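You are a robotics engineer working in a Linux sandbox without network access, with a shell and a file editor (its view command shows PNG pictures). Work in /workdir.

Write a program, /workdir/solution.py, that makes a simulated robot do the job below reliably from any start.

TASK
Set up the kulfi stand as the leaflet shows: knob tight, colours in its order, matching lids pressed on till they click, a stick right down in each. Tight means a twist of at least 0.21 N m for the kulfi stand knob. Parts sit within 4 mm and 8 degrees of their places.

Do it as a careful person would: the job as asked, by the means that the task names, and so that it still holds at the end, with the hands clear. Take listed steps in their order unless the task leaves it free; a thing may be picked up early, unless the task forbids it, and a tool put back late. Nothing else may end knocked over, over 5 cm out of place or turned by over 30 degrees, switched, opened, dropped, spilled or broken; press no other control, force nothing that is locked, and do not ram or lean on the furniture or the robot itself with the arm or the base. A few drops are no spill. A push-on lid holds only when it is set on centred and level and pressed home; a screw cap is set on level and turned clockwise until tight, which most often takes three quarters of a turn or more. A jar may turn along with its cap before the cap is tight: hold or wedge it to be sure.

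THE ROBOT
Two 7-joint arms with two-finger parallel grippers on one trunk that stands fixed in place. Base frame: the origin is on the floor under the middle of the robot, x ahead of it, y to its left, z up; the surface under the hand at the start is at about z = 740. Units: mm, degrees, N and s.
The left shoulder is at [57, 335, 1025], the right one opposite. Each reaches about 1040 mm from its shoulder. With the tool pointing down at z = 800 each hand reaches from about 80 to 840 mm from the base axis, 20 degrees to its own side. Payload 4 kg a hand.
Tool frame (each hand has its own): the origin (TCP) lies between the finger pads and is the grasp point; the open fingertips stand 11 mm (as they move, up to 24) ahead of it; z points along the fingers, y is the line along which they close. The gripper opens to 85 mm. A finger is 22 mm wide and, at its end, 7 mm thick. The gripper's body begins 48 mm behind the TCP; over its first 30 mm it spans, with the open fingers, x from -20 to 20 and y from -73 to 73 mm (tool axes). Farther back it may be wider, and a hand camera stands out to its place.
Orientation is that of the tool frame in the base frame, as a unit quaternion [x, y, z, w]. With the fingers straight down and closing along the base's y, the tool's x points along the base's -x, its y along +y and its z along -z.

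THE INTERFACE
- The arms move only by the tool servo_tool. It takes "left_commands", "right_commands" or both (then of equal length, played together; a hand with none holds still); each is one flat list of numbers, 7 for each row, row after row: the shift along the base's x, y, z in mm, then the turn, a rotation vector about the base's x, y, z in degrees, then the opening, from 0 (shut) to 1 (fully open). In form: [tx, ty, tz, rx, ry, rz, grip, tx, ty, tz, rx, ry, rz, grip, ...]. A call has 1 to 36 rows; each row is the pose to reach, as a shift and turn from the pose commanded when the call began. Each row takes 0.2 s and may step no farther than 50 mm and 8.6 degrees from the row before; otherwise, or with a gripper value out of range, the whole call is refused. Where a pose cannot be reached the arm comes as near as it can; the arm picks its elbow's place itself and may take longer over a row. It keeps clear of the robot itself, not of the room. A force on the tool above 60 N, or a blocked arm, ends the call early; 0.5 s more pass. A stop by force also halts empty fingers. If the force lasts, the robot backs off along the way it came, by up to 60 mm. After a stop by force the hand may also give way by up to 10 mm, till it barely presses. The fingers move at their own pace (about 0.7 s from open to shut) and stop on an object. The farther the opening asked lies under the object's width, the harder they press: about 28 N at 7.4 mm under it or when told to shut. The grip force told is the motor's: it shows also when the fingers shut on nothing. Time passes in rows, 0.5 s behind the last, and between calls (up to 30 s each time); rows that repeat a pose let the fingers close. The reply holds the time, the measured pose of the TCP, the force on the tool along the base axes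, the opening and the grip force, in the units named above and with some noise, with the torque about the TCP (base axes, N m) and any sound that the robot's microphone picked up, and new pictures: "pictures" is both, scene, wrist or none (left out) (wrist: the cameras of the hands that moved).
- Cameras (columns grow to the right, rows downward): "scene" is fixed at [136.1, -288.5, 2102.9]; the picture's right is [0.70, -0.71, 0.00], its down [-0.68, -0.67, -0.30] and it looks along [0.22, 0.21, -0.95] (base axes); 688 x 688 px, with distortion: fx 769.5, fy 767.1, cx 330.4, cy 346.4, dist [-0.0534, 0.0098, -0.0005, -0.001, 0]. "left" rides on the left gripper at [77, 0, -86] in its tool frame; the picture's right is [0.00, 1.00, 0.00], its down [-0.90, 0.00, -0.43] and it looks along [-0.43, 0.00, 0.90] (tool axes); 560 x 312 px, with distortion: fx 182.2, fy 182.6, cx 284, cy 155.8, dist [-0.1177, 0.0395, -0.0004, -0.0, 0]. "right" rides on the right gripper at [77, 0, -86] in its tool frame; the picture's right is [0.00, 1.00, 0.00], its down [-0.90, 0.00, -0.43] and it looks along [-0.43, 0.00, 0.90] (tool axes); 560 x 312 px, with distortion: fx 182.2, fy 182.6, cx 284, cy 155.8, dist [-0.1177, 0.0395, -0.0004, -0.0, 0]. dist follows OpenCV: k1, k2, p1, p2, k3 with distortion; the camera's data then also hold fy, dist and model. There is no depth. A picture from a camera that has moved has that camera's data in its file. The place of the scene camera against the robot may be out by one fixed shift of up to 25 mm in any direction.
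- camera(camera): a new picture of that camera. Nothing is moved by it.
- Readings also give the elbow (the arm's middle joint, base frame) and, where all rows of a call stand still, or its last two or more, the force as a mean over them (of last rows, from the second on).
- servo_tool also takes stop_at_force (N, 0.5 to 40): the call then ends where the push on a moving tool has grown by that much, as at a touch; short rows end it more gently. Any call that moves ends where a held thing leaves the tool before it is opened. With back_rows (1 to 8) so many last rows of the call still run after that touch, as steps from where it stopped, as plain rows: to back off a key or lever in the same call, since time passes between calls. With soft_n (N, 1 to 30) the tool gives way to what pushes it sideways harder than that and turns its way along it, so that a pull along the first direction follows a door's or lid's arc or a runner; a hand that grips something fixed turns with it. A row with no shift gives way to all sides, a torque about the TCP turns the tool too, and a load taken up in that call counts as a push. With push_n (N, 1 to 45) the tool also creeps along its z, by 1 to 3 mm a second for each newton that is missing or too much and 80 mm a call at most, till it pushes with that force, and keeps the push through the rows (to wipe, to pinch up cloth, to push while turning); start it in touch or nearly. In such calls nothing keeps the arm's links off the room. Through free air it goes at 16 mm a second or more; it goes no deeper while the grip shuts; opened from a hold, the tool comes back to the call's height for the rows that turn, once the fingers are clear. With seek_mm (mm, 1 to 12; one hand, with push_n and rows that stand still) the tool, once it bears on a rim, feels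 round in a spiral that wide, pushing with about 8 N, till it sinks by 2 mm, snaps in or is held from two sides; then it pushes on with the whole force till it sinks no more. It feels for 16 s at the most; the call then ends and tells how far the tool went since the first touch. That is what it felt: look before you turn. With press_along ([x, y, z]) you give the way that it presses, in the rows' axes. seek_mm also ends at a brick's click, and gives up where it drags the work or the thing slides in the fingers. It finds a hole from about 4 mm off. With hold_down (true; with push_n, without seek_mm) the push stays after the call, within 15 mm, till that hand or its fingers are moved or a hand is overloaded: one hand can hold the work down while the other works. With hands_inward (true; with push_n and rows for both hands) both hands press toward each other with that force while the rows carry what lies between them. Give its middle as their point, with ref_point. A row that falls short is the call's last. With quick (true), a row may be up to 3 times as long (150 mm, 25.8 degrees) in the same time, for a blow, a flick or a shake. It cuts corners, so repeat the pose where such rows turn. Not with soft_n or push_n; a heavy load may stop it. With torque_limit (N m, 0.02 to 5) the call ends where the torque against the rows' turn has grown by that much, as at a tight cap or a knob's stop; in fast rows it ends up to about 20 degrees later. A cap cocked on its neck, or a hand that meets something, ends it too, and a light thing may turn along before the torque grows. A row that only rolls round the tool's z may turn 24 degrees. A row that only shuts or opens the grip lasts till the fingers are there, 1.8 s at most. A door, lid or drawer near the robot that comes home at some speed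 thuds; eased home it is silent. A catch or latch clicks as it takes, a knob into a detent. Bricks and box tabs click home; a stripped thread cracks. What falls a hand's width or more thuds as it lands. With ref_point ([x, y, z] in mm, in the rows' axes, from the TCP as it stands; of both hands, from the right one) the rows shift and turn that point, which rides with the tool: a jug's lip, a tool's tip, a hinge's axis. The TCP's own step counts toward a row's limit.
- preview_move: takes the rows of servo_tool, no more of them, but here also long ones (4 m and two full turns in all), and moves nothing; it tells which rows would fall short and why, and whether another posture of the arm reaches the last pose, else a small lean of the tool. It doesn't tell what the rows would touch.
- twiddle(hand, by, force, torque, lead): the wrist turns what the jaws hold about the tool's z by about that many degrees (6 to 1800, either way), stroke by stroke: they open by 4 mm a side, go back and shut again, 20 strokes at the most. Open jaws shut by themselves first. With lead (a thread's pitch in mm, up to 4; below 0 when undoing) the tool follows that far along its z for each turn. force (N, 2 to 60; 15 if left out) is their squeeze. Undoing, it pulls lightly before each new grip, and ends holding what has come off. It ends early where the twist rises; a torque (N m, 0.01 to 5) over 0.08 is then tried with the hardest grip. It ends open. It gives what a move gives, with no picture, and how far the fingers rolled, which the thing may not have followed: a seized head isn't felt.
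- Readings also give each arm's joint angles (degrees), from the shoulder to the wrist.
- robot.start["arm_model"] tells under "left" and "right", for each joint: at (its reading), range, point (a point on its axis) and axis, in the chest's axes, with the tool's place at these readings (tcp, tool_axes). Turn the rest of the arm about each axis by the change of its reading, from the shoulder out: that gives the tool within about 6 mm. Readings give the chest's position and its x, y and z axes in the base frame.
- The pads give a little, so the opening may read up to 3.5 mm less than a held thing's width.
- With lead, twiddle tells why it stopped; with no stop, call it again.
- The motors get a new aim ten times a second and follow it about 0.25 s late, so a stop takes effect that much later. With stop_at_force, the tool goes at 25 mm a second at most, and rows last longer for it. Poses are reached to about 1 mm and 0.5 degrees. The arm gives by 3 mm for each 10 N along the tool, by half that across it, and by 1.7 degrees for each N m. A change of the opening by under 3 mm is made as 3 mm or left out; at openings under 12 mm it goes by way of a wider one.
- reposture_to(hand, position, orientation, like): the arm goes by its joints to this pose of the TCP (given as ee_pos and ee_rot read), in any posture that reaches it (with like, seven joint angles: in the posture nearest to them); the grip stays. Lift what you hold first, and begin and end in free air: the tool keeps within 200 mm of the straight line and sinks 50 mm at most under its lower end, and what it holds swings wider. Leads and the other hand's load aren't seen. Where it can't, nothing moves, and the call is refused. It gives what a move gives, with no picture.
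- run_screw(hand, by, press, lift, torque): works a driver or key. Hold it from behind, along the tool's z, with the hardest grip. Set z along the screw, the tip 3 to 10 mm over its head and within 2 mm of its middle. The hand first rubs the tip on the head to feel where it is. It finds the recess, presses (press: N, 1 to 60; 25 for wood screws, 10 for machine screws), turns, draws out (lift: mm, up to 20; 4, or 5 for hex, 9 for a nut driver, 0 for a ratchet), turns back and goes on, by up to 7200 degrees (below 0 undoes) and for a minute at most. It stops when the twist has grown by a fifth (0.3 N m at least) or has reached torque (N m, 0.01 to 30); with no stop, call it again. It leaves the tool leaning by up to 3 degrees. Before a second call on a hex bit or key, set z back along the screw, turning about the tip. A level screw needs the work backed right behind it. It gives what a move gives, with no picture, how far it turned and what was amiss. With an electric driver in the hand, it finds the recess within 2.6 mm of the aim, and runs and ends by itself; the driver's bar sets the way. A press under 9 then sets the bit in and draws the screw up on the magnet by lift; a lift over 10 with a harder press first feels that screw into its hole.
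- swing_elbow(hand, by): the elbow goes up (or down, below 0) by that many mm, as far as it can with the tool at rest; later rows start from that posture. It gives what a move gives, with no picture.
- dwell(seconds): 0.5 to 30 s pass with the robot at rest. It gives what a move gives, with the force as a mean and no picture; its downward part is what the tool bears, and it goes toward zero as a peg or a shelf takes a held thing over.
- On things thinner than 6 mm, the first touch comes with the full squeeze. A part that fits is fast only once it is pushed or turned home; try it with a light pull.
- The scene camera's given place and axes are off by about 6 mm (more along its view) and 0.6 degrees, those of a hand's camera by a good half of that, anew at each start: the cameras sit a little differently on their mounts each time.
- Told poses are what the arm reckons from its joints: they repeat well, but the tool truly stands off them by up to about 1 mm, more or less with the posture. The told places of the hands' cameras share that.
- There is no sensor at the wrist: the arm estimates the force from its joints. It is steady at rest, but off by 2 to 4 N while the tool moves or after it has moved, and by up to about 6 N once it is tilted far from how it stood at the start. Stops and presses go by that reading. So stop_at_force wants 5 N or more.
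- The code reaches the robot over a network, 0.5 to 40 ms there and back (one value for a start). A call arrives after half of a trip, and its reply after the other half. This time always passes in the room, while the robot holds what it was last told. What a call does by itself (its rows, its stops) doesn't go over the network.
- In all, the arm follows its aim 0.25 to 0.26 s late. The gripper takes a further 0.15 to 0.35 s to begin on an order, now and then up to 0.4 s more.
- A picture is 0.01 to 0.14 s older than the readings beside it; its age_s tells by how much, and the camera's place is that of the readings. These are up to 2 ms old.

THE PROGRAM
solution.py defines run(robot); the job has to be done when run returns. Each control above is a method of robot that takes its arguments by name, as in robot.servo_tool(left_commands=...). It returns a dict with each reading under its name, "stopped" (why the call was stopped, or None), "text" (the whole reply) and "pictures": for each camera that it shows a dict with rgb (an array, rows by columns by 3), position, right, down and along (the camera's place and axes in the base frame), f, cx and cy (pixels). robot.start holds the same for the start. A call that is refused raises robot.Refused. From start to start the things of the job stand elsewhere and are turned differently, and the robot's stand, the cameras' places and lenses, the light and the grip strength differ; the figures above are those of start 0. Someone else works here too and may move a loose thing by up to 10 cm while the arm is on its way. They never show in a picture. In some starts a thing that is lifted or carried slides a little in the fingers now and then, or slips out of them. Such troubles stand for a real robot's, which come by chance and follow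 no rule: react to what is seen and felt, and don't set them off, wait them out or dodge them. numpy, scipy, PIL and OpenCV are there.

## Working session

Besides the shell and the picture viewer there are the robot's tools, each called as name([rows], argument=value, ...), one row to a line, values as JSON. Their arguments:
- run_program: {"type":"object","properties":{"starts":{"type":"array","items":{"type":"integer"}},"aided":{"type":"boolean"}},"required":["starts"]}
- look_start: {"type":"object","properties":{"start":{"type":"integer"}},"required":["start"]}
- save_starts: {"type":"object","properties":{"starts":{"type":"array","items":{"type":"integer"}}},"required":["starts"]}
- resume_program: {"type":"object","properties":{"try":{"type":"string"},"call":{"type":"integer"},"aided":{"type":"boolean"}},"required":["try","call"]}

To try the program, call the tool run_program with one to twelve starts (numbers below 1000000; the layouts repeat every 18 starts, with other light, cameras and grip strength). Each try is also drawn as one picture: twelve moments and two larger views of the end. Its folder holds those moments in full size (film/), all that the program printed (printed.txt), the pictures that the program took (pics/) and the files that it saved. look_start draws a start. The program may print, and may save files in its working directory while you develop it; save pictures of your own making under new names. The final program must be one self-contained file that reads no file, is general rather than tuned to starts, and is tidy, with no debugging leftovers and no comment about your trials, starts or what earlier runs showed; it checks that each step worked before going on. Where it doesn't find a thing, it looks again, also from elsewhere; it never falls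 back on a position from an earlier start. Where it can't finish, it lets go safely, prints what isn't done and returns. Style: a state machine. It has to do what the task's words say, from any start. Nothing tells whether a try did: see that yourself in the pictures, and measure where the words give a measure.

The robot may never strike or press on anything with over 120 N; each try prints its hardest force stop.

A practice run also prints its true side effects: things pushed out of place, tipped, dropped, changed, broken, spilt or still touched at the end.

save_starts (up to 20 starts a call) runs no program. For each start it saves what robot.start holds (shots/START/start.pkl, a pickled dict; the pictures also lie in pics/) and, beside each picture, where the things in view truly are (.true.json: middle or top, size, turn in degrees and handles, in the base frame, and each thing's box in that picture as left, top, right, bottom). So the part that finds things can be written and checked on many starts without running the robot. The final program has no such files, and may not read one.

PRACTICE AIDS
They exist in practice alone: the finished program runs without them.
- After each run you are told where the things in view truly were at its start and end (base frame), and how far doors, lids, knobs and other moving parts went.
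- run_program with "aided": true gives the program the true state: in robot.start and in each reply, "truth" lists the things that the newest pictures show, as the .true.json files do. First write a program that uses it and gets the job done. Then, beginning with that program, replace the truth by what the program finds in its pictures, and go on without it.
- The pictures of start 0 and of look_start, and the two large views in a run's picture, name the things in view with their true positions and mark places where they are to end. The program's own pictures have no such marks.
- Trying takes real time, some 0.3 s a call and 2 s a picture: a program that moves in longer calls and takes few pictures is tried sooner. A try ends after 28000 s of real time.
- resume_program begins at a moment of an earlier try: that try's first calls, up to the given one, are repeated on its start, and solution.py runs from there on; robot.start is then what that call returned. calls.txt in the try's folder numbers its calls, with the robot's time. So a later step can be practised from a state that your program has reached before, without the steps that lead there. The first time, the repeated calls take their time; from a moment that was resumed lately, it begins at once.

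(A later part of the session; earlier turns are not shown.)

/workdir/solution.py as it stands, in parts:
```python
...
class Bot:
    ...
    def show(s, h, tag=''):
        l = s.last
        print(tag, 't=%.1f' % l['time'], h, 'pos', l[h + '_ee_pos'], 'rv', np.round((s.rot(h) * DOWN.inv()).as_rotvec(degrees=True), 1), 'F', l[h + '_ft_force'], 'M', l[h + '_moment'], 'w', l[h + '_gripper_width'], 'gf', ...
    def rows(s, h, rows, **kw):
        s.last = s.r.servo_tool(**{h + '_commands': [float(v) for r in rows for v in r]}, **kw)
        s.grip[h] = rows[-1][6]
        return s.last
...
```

View /workdir/v/a.png

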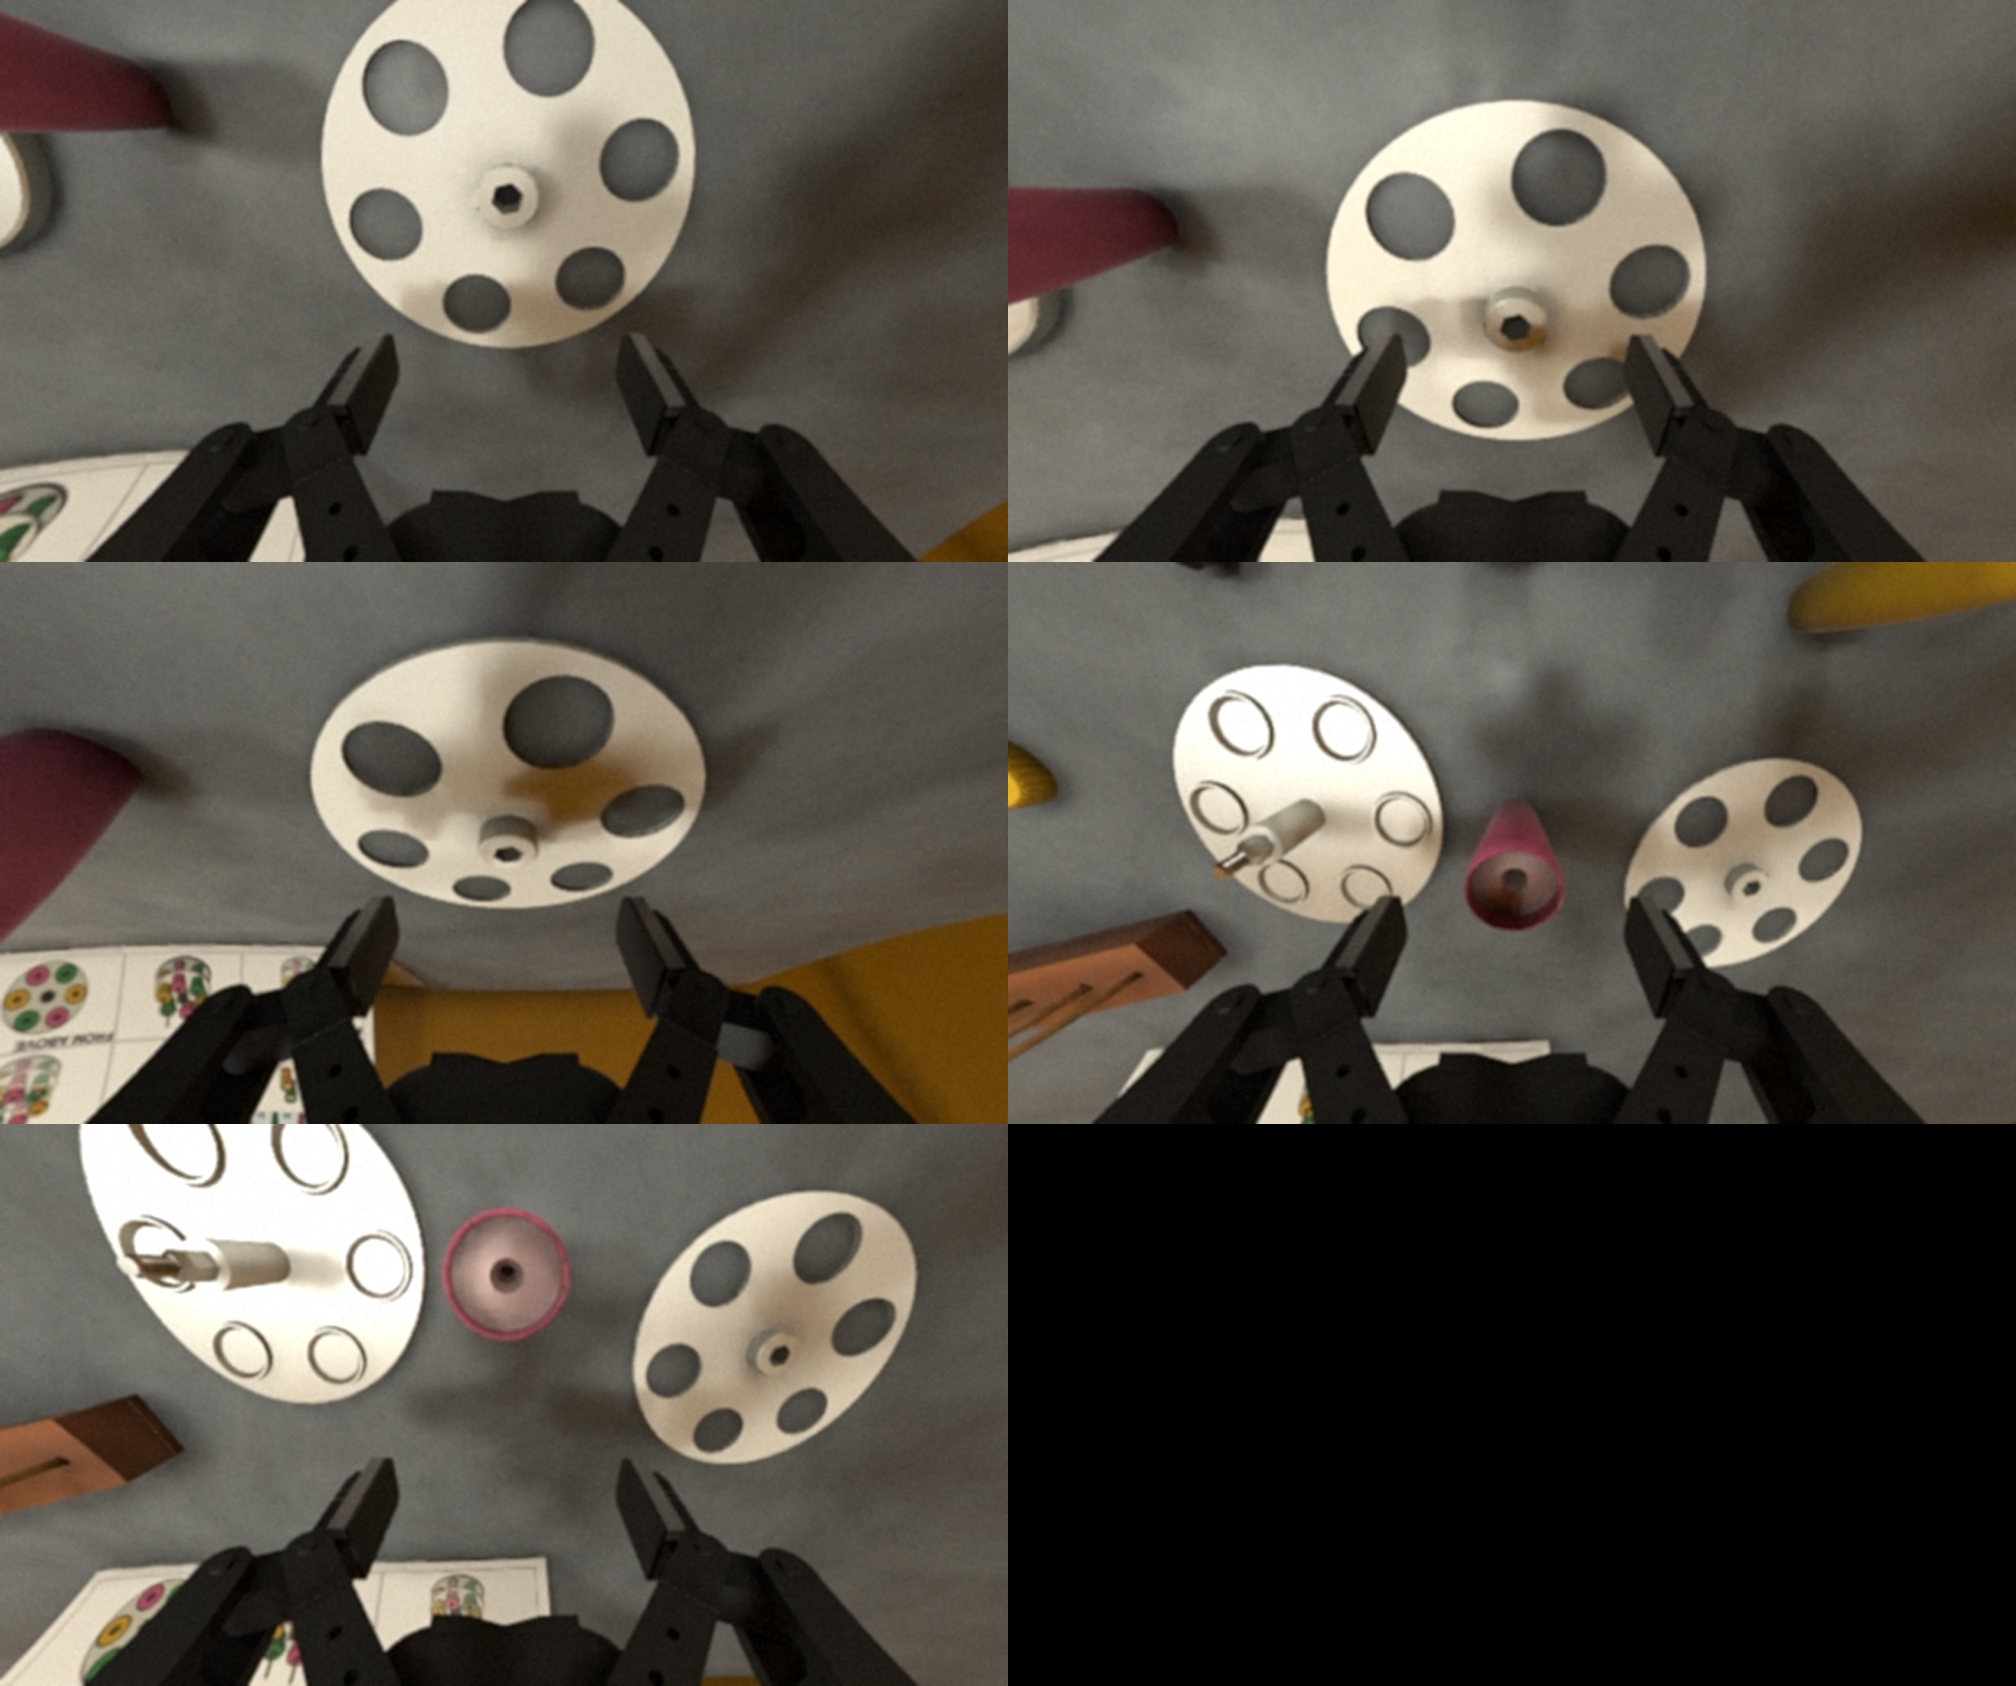

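View /workdir/v/b.png

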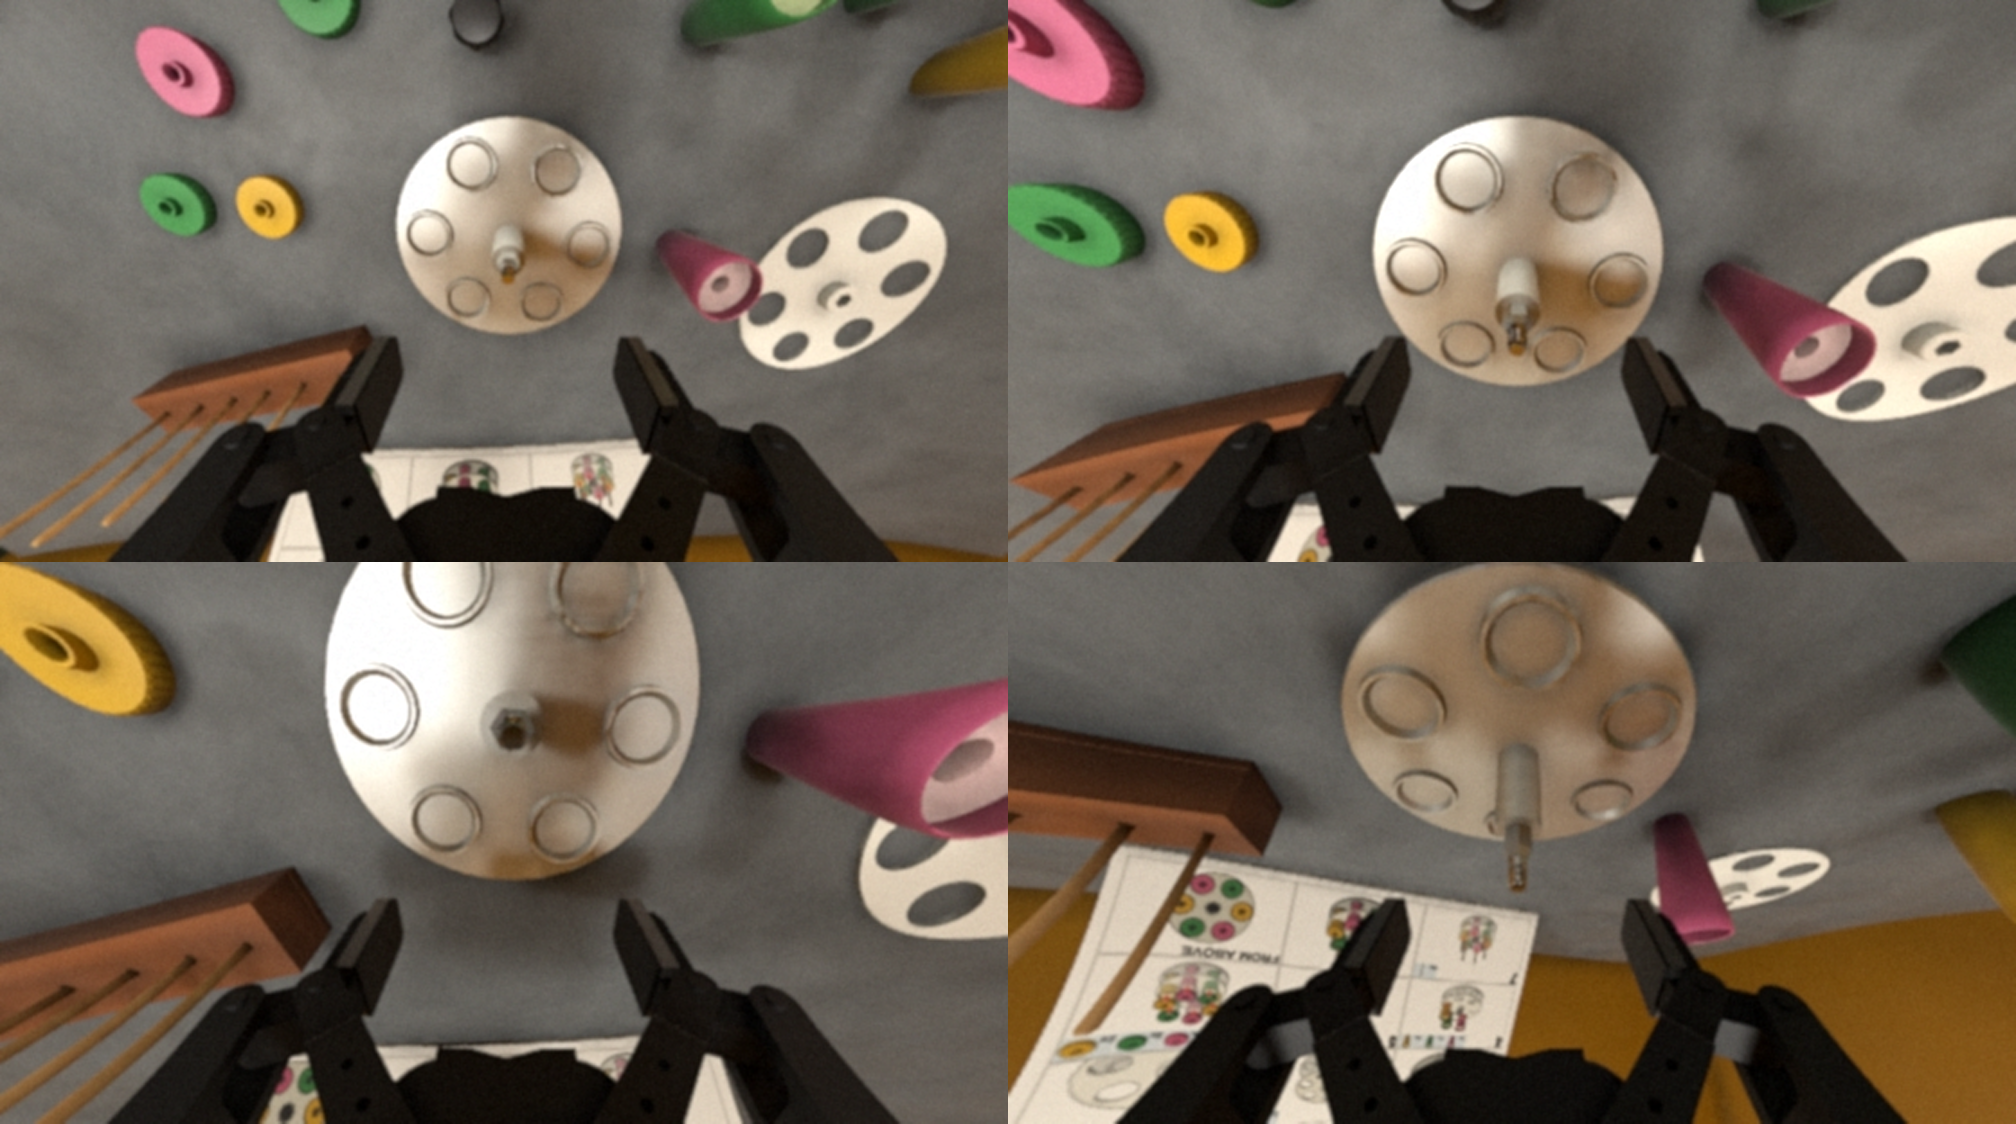

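View /workdir/v/c.png

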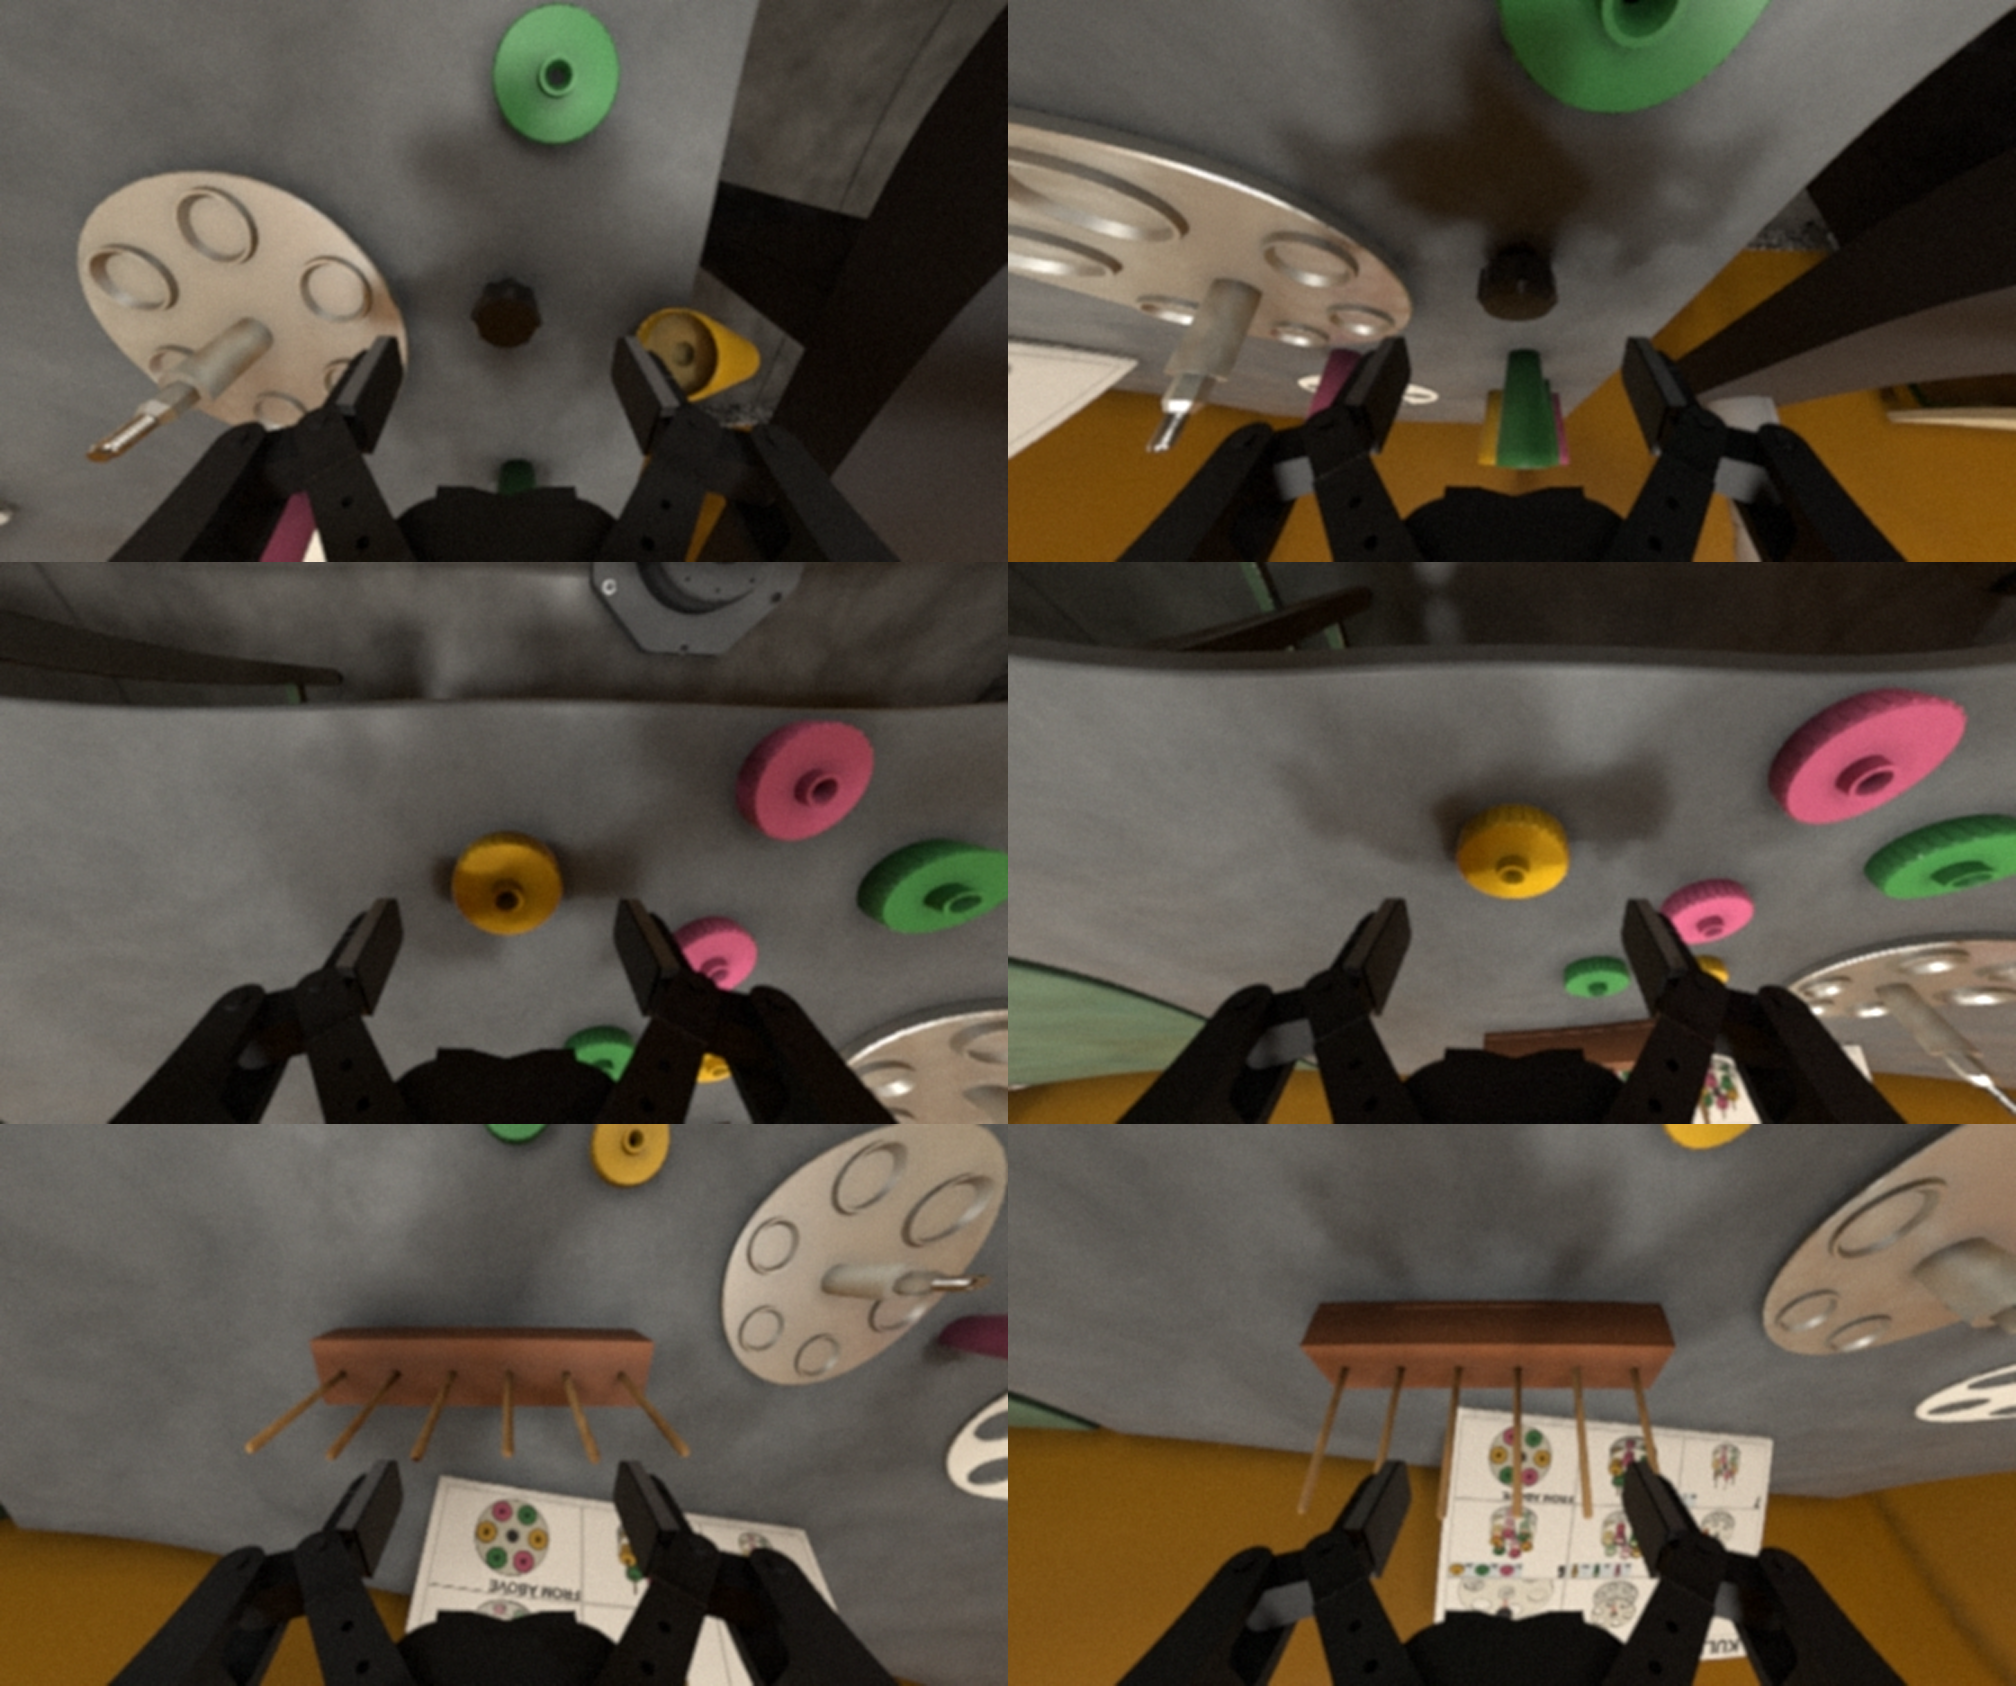

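```bash
cd /workdir; python3 -c "
import pickle
S=pickle.load(open('runs/003_start6/shots.pkl','rb'))
for s in S:
    h=s['cam'];r=s['read'];print(s['tag'],h,r[h+'_ee_pos'],r[h+'_joint angles'],r[h+'_elbow'],[ (k,v) for k,v in r.items() if 'allow' in k])
print(S[-3]['read']['text']); print(S[-3]['read']['truth'])
print({k:v for k,v in S[-3]['pic'].items() if k!='rgb'})
"; head -c 1500 runs/003_start6/calls.txt; ls runs/003_start6/film
```

```text
plate top left [662.8, 225.7, 809.9] [-12.5, 65.3, -55.8, 65.1, 51.7, 73.0, 141.0] [428.9, 419.9, 1205.1] [("left joints allow a turn about the tool's z of", [40.0, -360.0])]
plate left [613.3, 225.2, 785.3] [-15.8, 63.4, -55.8, 78.9, 54.1, 65.8, 133.1] [417.9, 439.8, 1218.0] [("left joints allow a turn about the tool's z of", [50.0, -360.0])]
plate side left [599.2, 225.0, 799.1] [-16.9, 51.4, -49.2, 114.4, 103.3, 41.5, 77.3] [369.1, 432.2, 1291.2] [("left joints allow a turn about the tool's z of", [180.0, -280.0])]
mould left [569.2, 59.2, 850.2] [0.8, 62.5, -64.6, 72.2, 55.4, 77.2, 117.3] [431.1, 333.9, 1224.1] [("left joints allow a turn about the tool's z of", [60.0, -360.0])]
mould top left [638.8, 59.1, 849.4] [5.1, 67.6, -62.4, 53.5, 55.4, 83.4, 129.1] [446.2, 304.0, 1190.7] [("left joints allow a turn about the tool's z of", [50.0, -340.0])]
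stand right [563.5, -73.8, 899.0] [59.0, 58.3, 74.1, 74.8, -55.2, 85.0, -170.4] [254.0, -26.0, 1241.0] [("right joints allow a turn about the tool's z of", [10.0, -360.0])]
stand right [562.5, -75.0, 835.5] [58.8, 62.5, 70.5, 79.1, -58.5, 78.4, -167.8] [262.9, -13.0, 1213.9] [("right joints allow a turn about the tool's z of", [10.0, -360.0])]
stand top right [632.8, -75.6, 814.6] [49.0, 68.7, 68.5, 62.5, -60.9, 82.4, -172.6] [326.1, -39.0, 1171.9] [("right joints allow a turn about the tool's z of", [0.0, -360.0])]
stand side right [555.7, -79.2, 842.1] [66.9, 49.5, 64.0, 120.5, -107.0, 44.7, -84.5] [195.0, -36.0, 1294.1] [("right joints allow a turn about the tool's z of", [170.0, -290.0])]
knob right [419.6, -93.6, 799.1] [68.1, 46.6, 54.6, 109.8, -49.6, 50.9, -78.2] [183.0, -46.0, 1309.8] [("right joints allow a turn about the tool's z of", [110.0, -360.0])]
knob side right [421.0, -93.7, 791.6] [24.5, 41.7, 21.5, 123.1, -81.2, 49.5, -25.1] [319.0, -218.1, 1337.2] [("right joints allow a turn about the tool's z of", [150.0, -340.0])]
lid right [398.1, -399.9, 779.6] [31.2, 49.1, 65.3, 126.6, -63.7, 49.9, -103.7] [339.9, -171.0, 1296.0] [("right joints allow a turn about the tool's z of", [80.0, -360.0])]
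lid side right [398.2, -399.2, 785.0] [12.8, 34.5, 40.1, 144.8, -113.5, 30.1, -49.8] [297.0, -283.2, 1368.9] [("right joints allow a turn about the tool's z of", [180.0, -230.0])]
sticks right [697.3, -296.3, 905.4] [20.8, 56.8, 49.8, 53.0, -40.4, 83.7, -146.9] [393.9, -211.0, 1251.0] [("right joints allow a turn about the tool's z of", [30.0, -350.0])]
sticks side right [638.3, -313.9, 882.3] [19.6, 34.2, 34.8, 112.0, -85.3, 30.2, -84.7] [288.1, -255.9, 1371.2] [("right joints allow a turn about the tool's z of", [90.0, -360.0])]
time: 52.6
left_ee_pos: [400.3, 500.0, 1050.2]
left_ee_rot: [0.0, 1.0, -0.002, -0.002]
left_ft_force: [-0.9, 0.2, -0.9]
left_moment: [-0.07, -0.19, -0.04]
left_gripper_width: 85.2
left_gripper_force: 0.0
left_joint angles: [-77.9, 42.9, -97.3, 92.3, 42.3, 93.5, 160.9]
left_elbow: [107.0, 608.1, 1336.9]
right_ee_pos: [398.2, -399.2, 785.0]
right_ee_rot: [-0.001, 0.986, -0.001, 0.169]
right_ft_force: [-1.6, 0.8, -1.7]
right_moment: [-0.13, -0.33, -0.02]
right_gripper_width: 85.2
right_gripper_force: 0.1
right_joint angles: [12.8, 34.5, 40.1, 144.8, -113.5, 30.1, -49.8]
right_elbow: [297.0, -283.2, 1368.9]
right hand out of reach, approached as far as the arm can: row 4 (row 4: joint 4 at its end (1 is at the shoulder); short by 1.0 mm and 9.0 degrees)
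right joints allow a turn about the tool's z of: [180.0, -230.0]
chest position: [-0.1, -0.0, 1024.8]
chest axes: [[1.0, 0.0, 0.0], [0.0, 1.0, 0.0], [0.0, 0.0, 1.0]]
[{'name': 'kulfi stand', 'centre': [563.0, -75.0, 780.0], 'size': [176.0, 176.0, 81.0], 'yaw': -94.0, 'tilt': 0, 'foot_top_z': [740.0, 821.0]}, {'name': 'holed kulfi plate', 'centre': [613.0, 225.0, 748.0], 'size': [177.0, 176.0, 16.0], 'yaw': -136.0, 'tilt': 0, 'foot_top_z': [740.0, 756.0]}, {'name': 'filled kulfi mould', 'centre': [676.0, -20.0, 18.0], 'size': [42.0, 42.0, 85.0], 'yaw': 96.0, 'tilt': 84, 'foot_top_z': [-9.0, 44.0]}, {'name': 'kulfi stick', 'centre': [675.0, -220.0, 813.0], 'size': [6.0, 5.0, 130.0], 'yaw': -74.0, 'tilt': 0, 'foot_top_z': [748.0, 878.0]}, {'name': 'filled kulfi mould', 'centre': [398.0, 149.0, 782.0], 'size': [42.0, 42.0, 85.0], 'yaw': 69.0, 'tilt': 0, 'foot_top_z': [740.0, 825.0]}, {'name': 'kulfi stick', 'centre': [688.0, -258.0, 813.0], 'size': [6.0, 5.0, 130.0], 'yaw': -74.0, 'tilt': 1, 'foot_top_z': [748.0, 878.0]}, {'name': 'filled kulfi mould', 'centre': [378.0, 235.0, 782.0], 'size': [42.0, 42.0, 85.0], 'yaw': -11.0, 'tilt': 0, 'foot_top_z': [740.0, 825.0]}, {'name': 'kulfi stick', 'centre': [697.0, -297.0, 813.0], 'size': [6.0, 5.0, 130.0], 'yaw': -74.0, 'tilt': 0, 'foot_top_z': [748.0, 878.0]}, {'name': 'filled kulfi mould', 'centre': [444.0, 217.0, 782.0], 'size': [42.0, 42.0, 85.0], 'yaw': -90.0, 'tilt': 0, 'foot_top_z': [740.0, 825.0]}, {'name': 'kulfi stick', 'centre': [709.0, -335.0, 813.0], 'size': [6.0, 5.0, 130.0], 'yaw': -74.0, 'tilt': 2, 'foot_top_z': [748.0, 878.0]}, {'name': 'filled kulfi mould', 'centre': [415.0, 51.0, 782.0], 'size': [42.0, 42.0, 85.0], 'yaw': -109.0, 'tilt': 0, 'foot_top_z': [740.0, 825.0]}, {'name': 'kulfi stick', 'centre': [720.0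, -374.0, 813.0], 'size': [6.0, 5.0, 130.0], 'yaw': -74.0, 'tilt': 1, 'foot_top_z': [748.0, 878.0]}, {'name': 'filled kulfi mould', 'centre': [569.0, 59.0, 782.0], 'size': [42.0, 42.0, 85.0], 'yaw': -89.0, 'tilt': 0, 'foot_top_z': [740.0, 825.0]}, {'name': 'kulfi stick', 'centre': [729.0, -412.0, 813.0], 'size': [6.0, 5.0, 130.0], 'yaw': -74.0, 'tilt': 0, 'foot_top_z': [748.0, 878.0]}, {'name': 'kulfi stand knob', 'centre': [420.0, -93.0, 753.0], 'size': [33.0, 33.0, 26.0], 'yaw': -143.0, 'tilt': 0, 'foot_top_z': [740.0, 766.0]}, {'name': 'kulfi mould lid', 'centre': [398.0, -400.0, 749.0], 'size': [49.0, 49.0, 18.0], 'yaw': 105.0, 'tilt': 0, 'foot_top_z': [740.0, 758.0]}]
{'position': array([ 296.1, -399. ,  840.6]), 'right': array([-8.0e-04,  1.0e+00, -1.5e-03]), 'down': array([0.7076, 0.0017, 0.7066]), 'along': array([ 7.066e-01, -5.000e-04, -7.076e-01]), 'f': 182.2, 'cx': 284.0, 'cy': 155.8, 'fy': 182.6, 'dist': array([-0.1177,  0.0395, -0.0004, -0.    ,  0.    ]), 'model': 'radial', 'age_s': 0.024}
1 3.1 s servo_tool
2 4.2 s servo_tool
3 4.2 s camera
4 6.6 s servo_tool
5 8.3 s servo_tool
6 8.3 s camera
7 9.4 s servo_tool
8 9.5 s camera
9 10.4 s servo_tool
10 12.3 s servo_tool
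11 12.3 s camera
12 14.6 s servo_tool
13 16.2 s servo_tool
14 17.4 s servo_tool
15 17.4 s camera
16 18.5 s servo_tool
17 18.6 s camera
18 21.9 s servo_tool
19 26.4 s servo_tool
20 28.4 s servo_tool
21 28.4 s camera
22 29.6 s servo_tool
23 29.6 s camera
24 30.7 s servo_tool
25 30.8 s camera
26 31.9 s servo_tool
27 34.3 s servo_tool
28 34.3 s camera
29 36.9 s servo_tool
30 39.8 s servo_tool
31 41.1 s servo_tool
32 41.1 s camera
33 42.9 s servo_tool
34 42.9 s camera
35 45.4 s servo_tool
36 49.1 s servo_tool
37 50.6 s servo_tool
38 50.6 s camera
39 52.6 s servo_tool
40 52.6 s camera
41 55.5 s servo_tool
42 57.7 s servo_tool
43 58.8 s servo_tool
44 58.8 s camera
45 59.7 s servo_tool
46 61.8 s servo_tool
47 61.8 s camera
48 64.0 s servo_tool
00_0s.png
01_4s.png
02_9s.png
03_15s.png
04_22s.png
05_28s.png
06_40s.png
07_45s.png
08_51s.png
09_58s.png
10_64s.png
11_64s.png
```

View /workdir/runs/003_start6/film.png

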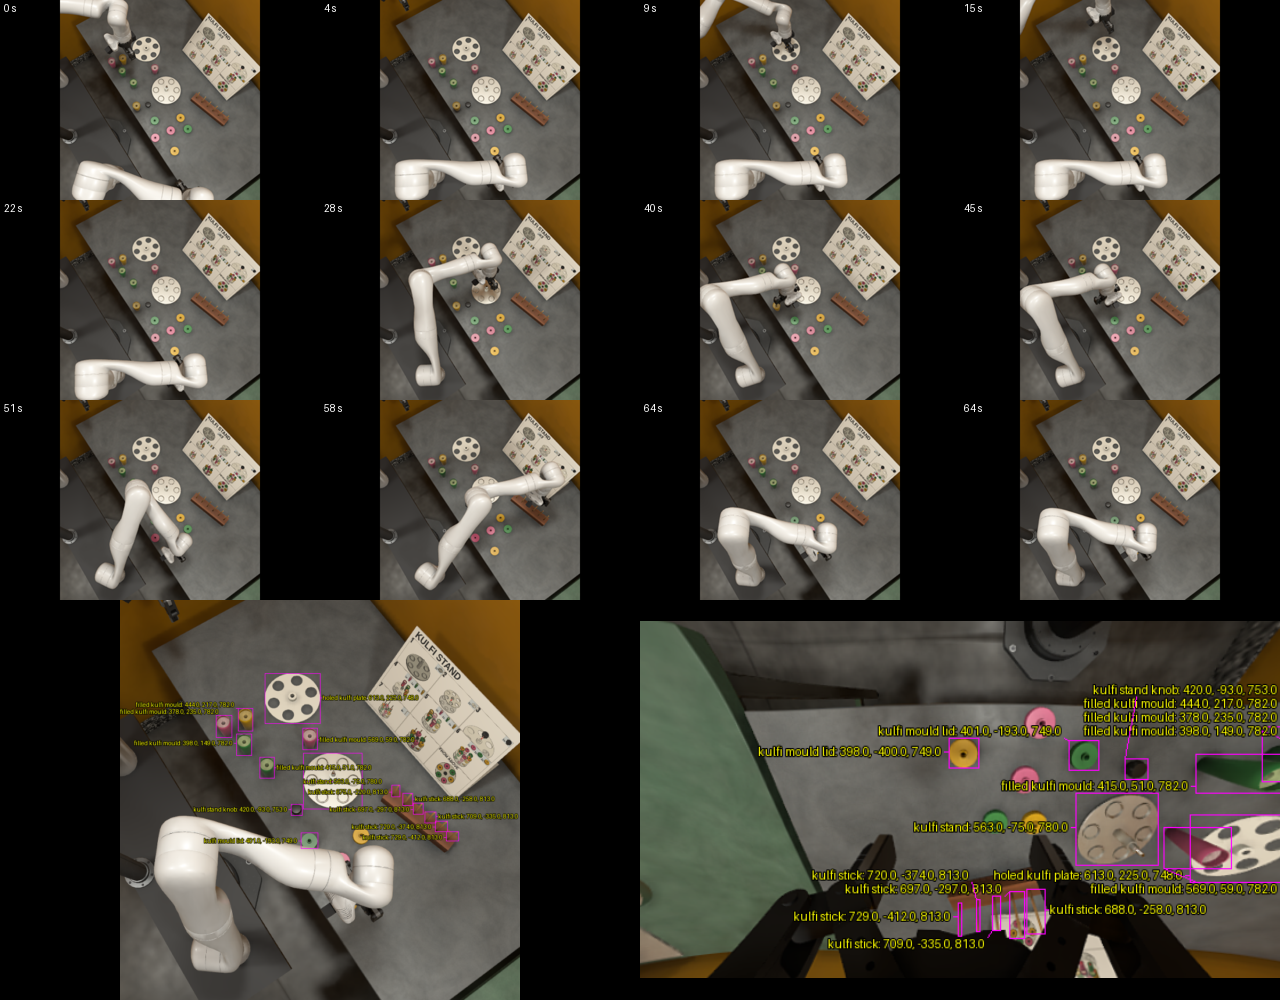

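```bash
cd /workdir/dev; cat > vis0.py <<'EOF'
import numpy as np, cv2, pickle
from scipy.spatial.transform import Rotation as Rot
from scipy.optimize import least_squares
from scipy.ndimage import map_coordinates, gaussian_filter

class View:
    def __init__(s, pic, fix=None):
        s.pic = pic; s.rgb = pic['rgb']
        R = np.column_stack([pic['right'], pic['down'], pic['along']])
        u, _, vt = np.linalg.svd(R); s.R0 = u @ vt; s.C0 = np.array(pic['position'], float)
        s.K = np.array([[pic['f'], 0, pic['cx']], [0, pic['fy'], pic['cy']], [0, 0, 1.]]); s.D = np.array(pic['dist'], float)
        s.set(np.zeros(6) if fix is None else fix)
        s.g = s.rgb.astype(np.float32)
    def set(s, fix):
        s.C = s.C0 + s.R0 @ fix[:3]; s.R = s.R0 @ Rot.from_rotvec(fix[3:], degrees=True).as_matrix()
    def px(s, P):
        q = (np.asarray(P, float) - s.C) @ s.R
        x = q[..., 0] / q[..., 2]; y = q[..., 1] / q[..., 2]; r2 = x * x + y * y
        k1, k2, p1, p2, k3 = s.D
        f = 1 + r2 * (k1 + r2 * (k2 + r2 * k3))
        return np.stack([s.K[0, 0] * (x * f + 2 * p1 * x * y + p2 * (r2 + 2 * x * x)) + s.K[0, 2], s.K[1, 1] * (y * f + p1 * (r2 + 2 * y * y) + 2 * p2 * x * y) + s.K[1, 2]], -1)
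    def norm(s, uv):
        return cv2.undistortPointsIter(np.asarray(uv, float).reshape(-1, 1, 2), s.K, s.D, None, None, (3, 40, 1e-9)).reshape(-1, 2)
    def rays(s, uv):
        n = s.norm(uv); return np.c_[n, np.ones(len(n))] @ s.R.T
    def plane(s, uv, z):
        d = s.rays(uv); return s.C + d * ((z - s.C[2]) / d[:, 2])[:, None]
    def ground(s, c, z, half, res):
        t = np.arange(-half, half + res / 2, res)
        X, Y = np.meshgrid(c[0] - t, c[1] - t, indexing='ij')
        uv = s.px(np.stack([X, Y, np.full_like(X, z)], -1)).astype(np.float32)
        return cv2.remap(s.rgb, uv[..., 0], uv[..., 1], cv2.INTER_CUBIC)
    def vert(s, c, half, z0, z1, res):
        d = np.array(c[:2]) - s.C[:2]; d /= np.linalg.norm(d); n = np.array([d[1], -d[0]])
        Z, T = np.meshgrid(np.arange(z1, z0, -res), np.arange(-half, half, res), indexing='ij')
        uv = s.px(np.stack([c[0] + T * n[0], c[1] + T * n[1], Z], -1)).astype(np.float32)
        return cv2.remap(s.rgb, uv[..., 0], uv[..., 1], cv2.INTER_CUBIC)
    def edges(s, c, r, reach=4., n=60, pol=0):
        a = np.arange(n) * 2 * np.pi / n
        e = np.c_[np.cos(a), np.sin(a), 0 * a]; t = np.c_[-np.sin(a), np.cos(a), 0 * a]
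        p = s.px(c + r * e); tt = s.px(c + r * e + .01 * t) - p; oo = s.px(c + (r + .01) * e) - p
        nn = np.c_[tt[:, 1], -tt[:, 0]]; nn /= np.linalg.norm(nn, axis=1)[:, None]; nn *= np.sign((nn * oo).sum(1))[:, None]
        k = np.arange(-reach - 1, reach + 1.01, .25)
        q = p[:, None] + k[None, :, None] * nn[:, None]
        prof = np.stack([map_coordinates(s.g[..., i], [q[..., 1], q[..., 0]], order=3, mode='nearest') for i in range(3)], -1)
        d = prof[:, 8:] - prof[:, :-8]; k = k[4:-4]
        m = np.linalg.norm(d, axis=2) if pol == 0 else pol * d.sum(2) / 1.7
        j = m.argmax(1); ok = (j > 0) & (j < len(k) - 1) & (m.max(1) > 20) & (p[:, 0] > 5) & (p[:, 0] < s.rgb.shape[1] - 5) & (p[:, 1] > 5) & (p[:, 1] < s.rgb.shape[0] - 5)
        j = np.clip(j, 1, len(k) - 2); i = np.arange(n)
        off = k[j] + .25 * .5 * (m[i, j - 1] - m[i, j + 1]) / (m[i, j - 1] - 2 * m[i, j] + m[i, j + 1] - 1e-9)
        return (p + off[:, None] * nn)[ok]
EOF
cat > base.py <<'EOF'
import math, pickle
import numpy as np, cv2
from scipy.spatial.transform import Rotation as Rot

def att(heading=0.0, lean=0.0):
    return Rot.from_euler('z', heading, degrees=True) * Rot.from_euler('y', -lean, degrees=True) * Rot.from_quat([1, 0, 0, 0])
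DOWN = att()
class Bot:
    def __init__(s, robot):
        s.r = robot; s.last = robot.start; s.n = 0
        s.grip = {h: min(1.0, robot.start[h + '_gripper_width'] / 85.0) if robot.start[h + '_gripper_force'] < 5 else 0.0 for h in ('left', 'right')}
        s.shots = []
    def pos(s, h): return np.array(s.last[h + '_ee_pos'], float)
    def rot(s, h): return Rot.from_quat(s.last[h + '_ee_rot'])
    def show(s, h, tag=''):
        l = s.last
        print(tag, 't=%.1f' % l['time'], h[0], l[h + '_ee_pos'], 'ypr', np.round((s.rot(h) * DOWN.inv()).as_euler('ZYX', degrees=True), 1), 'F', l[h + '_ft_force'], 'M', l[h + '_moment'], 'w', l[h + '_gripper_width'], 'gf', l[h + '_gripper_force'], 'stop', l['stopped'], {k: v for k, v in l.items() if not k.startswith(('left_', 'right_', 'chest', 'pictures', 'text', 'time', 'stopped', 'truth', 'arm_model')) and 'joints allow' not in k})
    def truth(s, name):
        return [t for t in s.last['truth'] if name in t['name']]
    def rows(s, h, rows, **kw):
        s.last = s.r.servo_tool(**{h + '_commands': [float(v) for r in rows for v in r]}, **kw)
        s.grip[h] = rows[-1][6]
        return s.last
    def go(s, h, p=None, R=None, g=None, step=40.0, turn=8.0, hold=0, **kw):
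        for _ in range(4):
            d = np.zeros(3) if p is None else np.array(p, float) - s.pos(h)
            rv = np.zeros(3) if R is None else (R * s.rot(h).inv()).as_rotvec(degrees=True)
            g = s.grip[h] if g is None else g
            n = max(1, math.ceil(np.linalg.norm(d) / step), math.ceil(np.linalg.norm(rv) / turn))
            rows = [list(d * k / n) + list(rv * k / n) + [g] for k in range(1, n + 1)]
            rows += [rows[-1]] * hold
            s.rows(h, rows[:36], **kw)
            if len(rows) <= 36 or s.last['stopped']: break
        return s.last
    def rel(s, h, d, n=1, hold=0, **kw):
        rows = [list(np.array(d) * k / n) + [0, 0, 0, s.grip[h]] for k in range(1, n + 1)]
        return s.rows(h, rows + [rows[-1]] * hold, **kw)
    def setgrip(s, h, w):
        return s.rows(h, [[0] * 6 + [min(1, w / 85.0)]])
    def pic(s, c, tag=''):
        r = s.r.camera(camera=c)
        p = r['pictures'][c]
        s.shots.append(dict(tag=tag, cam=c, pic=p, read={k: v for k, v in s.last.items() if k != 'pictures'}))
        return p
    def save(s, name='shots.pkl'):
        pickle.dump(s.shots, open(name, 'wb'))
    def home(s, h):
        sg = 1 if h == 'left' else -1
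        s.last = s.r.reposture_to(hand=h, position=[380, sg * 520, 1020], orientation=list(att(sg * 30).as_quat()), like=[-sg * 30, 20, 0, 95, 0, 70, 0])
        s.show(h, 'home'); print(s.last[h + '_joint angles'])
EOF
cat > e2.py <<'EOF'
def run(robot):
    b = Bot(robot)
    b.home('left'); b.home('right')
    b.pic('scene', 'scene'); b.pic('left', 'home'); b.pic('right', 'home')
    def view(h, c, z, hd, lean, back, tag):
        u = np.array([math.cos(math.radians(hd)), math.sin(math.radians(hd))])
        b.go(h, list(np.array(c) - back * u) + [z], att(hd, lean), hold=1); b.show(h, tag); print(b.last[h + '_joint angles']); b.pic(h, tag)
    P = [613, 225]; S = [563, -75]
    view('left', P, 950, 0, 0, 0, 'plate')
    for hd, z, back in [(0, 870, 0), (-60, 870, 50), (-120, 870, 0), (0, 800, 0), (60, 870, 50), (120, 870, 0)]:
        view('left', P, z, hd, 0, back, 'plate')
    view('left', P, 900, 0, 25, 50, 'plate')
    view('left', P, 1000, 0, 0, 0, 'plate')
    view('left', S, 900, -40, 0, 0, 'stand')
    view('left', S, 850, -40, 0, 0, 'stand')
    view('left', S, 900, -100, 0, 0, 'stand')
    view('left', S, 900, 30, 0, 0, 'stand')
    b.go('left', [380, 520, 1020], att(30))
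    view('right', S, 950, 20, 0, 0, 'stand')
    for hd, z, back in [(20, 870, 0), (-40, 870, 50), (-100, 870, 0), (20, 850, 0), (80, 870, 50), (140, 870, 0)]:
        view('right', S, z, hd, 0, back, 'stand')
    view('right', S, 900, 20, 25, 50, 'stand')
    view('right', [398, -400], 900, 0, 0, 0, 'lid')
    for hd in (0, -90, 90):
        view('right', [398, -400], 790, hd, 0, 0, 'lid')
    b.go('right', [398, -400, 950], att(0))
    view('right', [697, -297], 930, 16, 15, 0, 'sticks')
    view('right', [697, -297], 905, 16, 15, 0, 'sticks')
    b.go('right', [380, -520, 1020], att(-30))
    b.save()
EOF
cat base.py e2.py > ../solution.py
```

```text
(no output)
```

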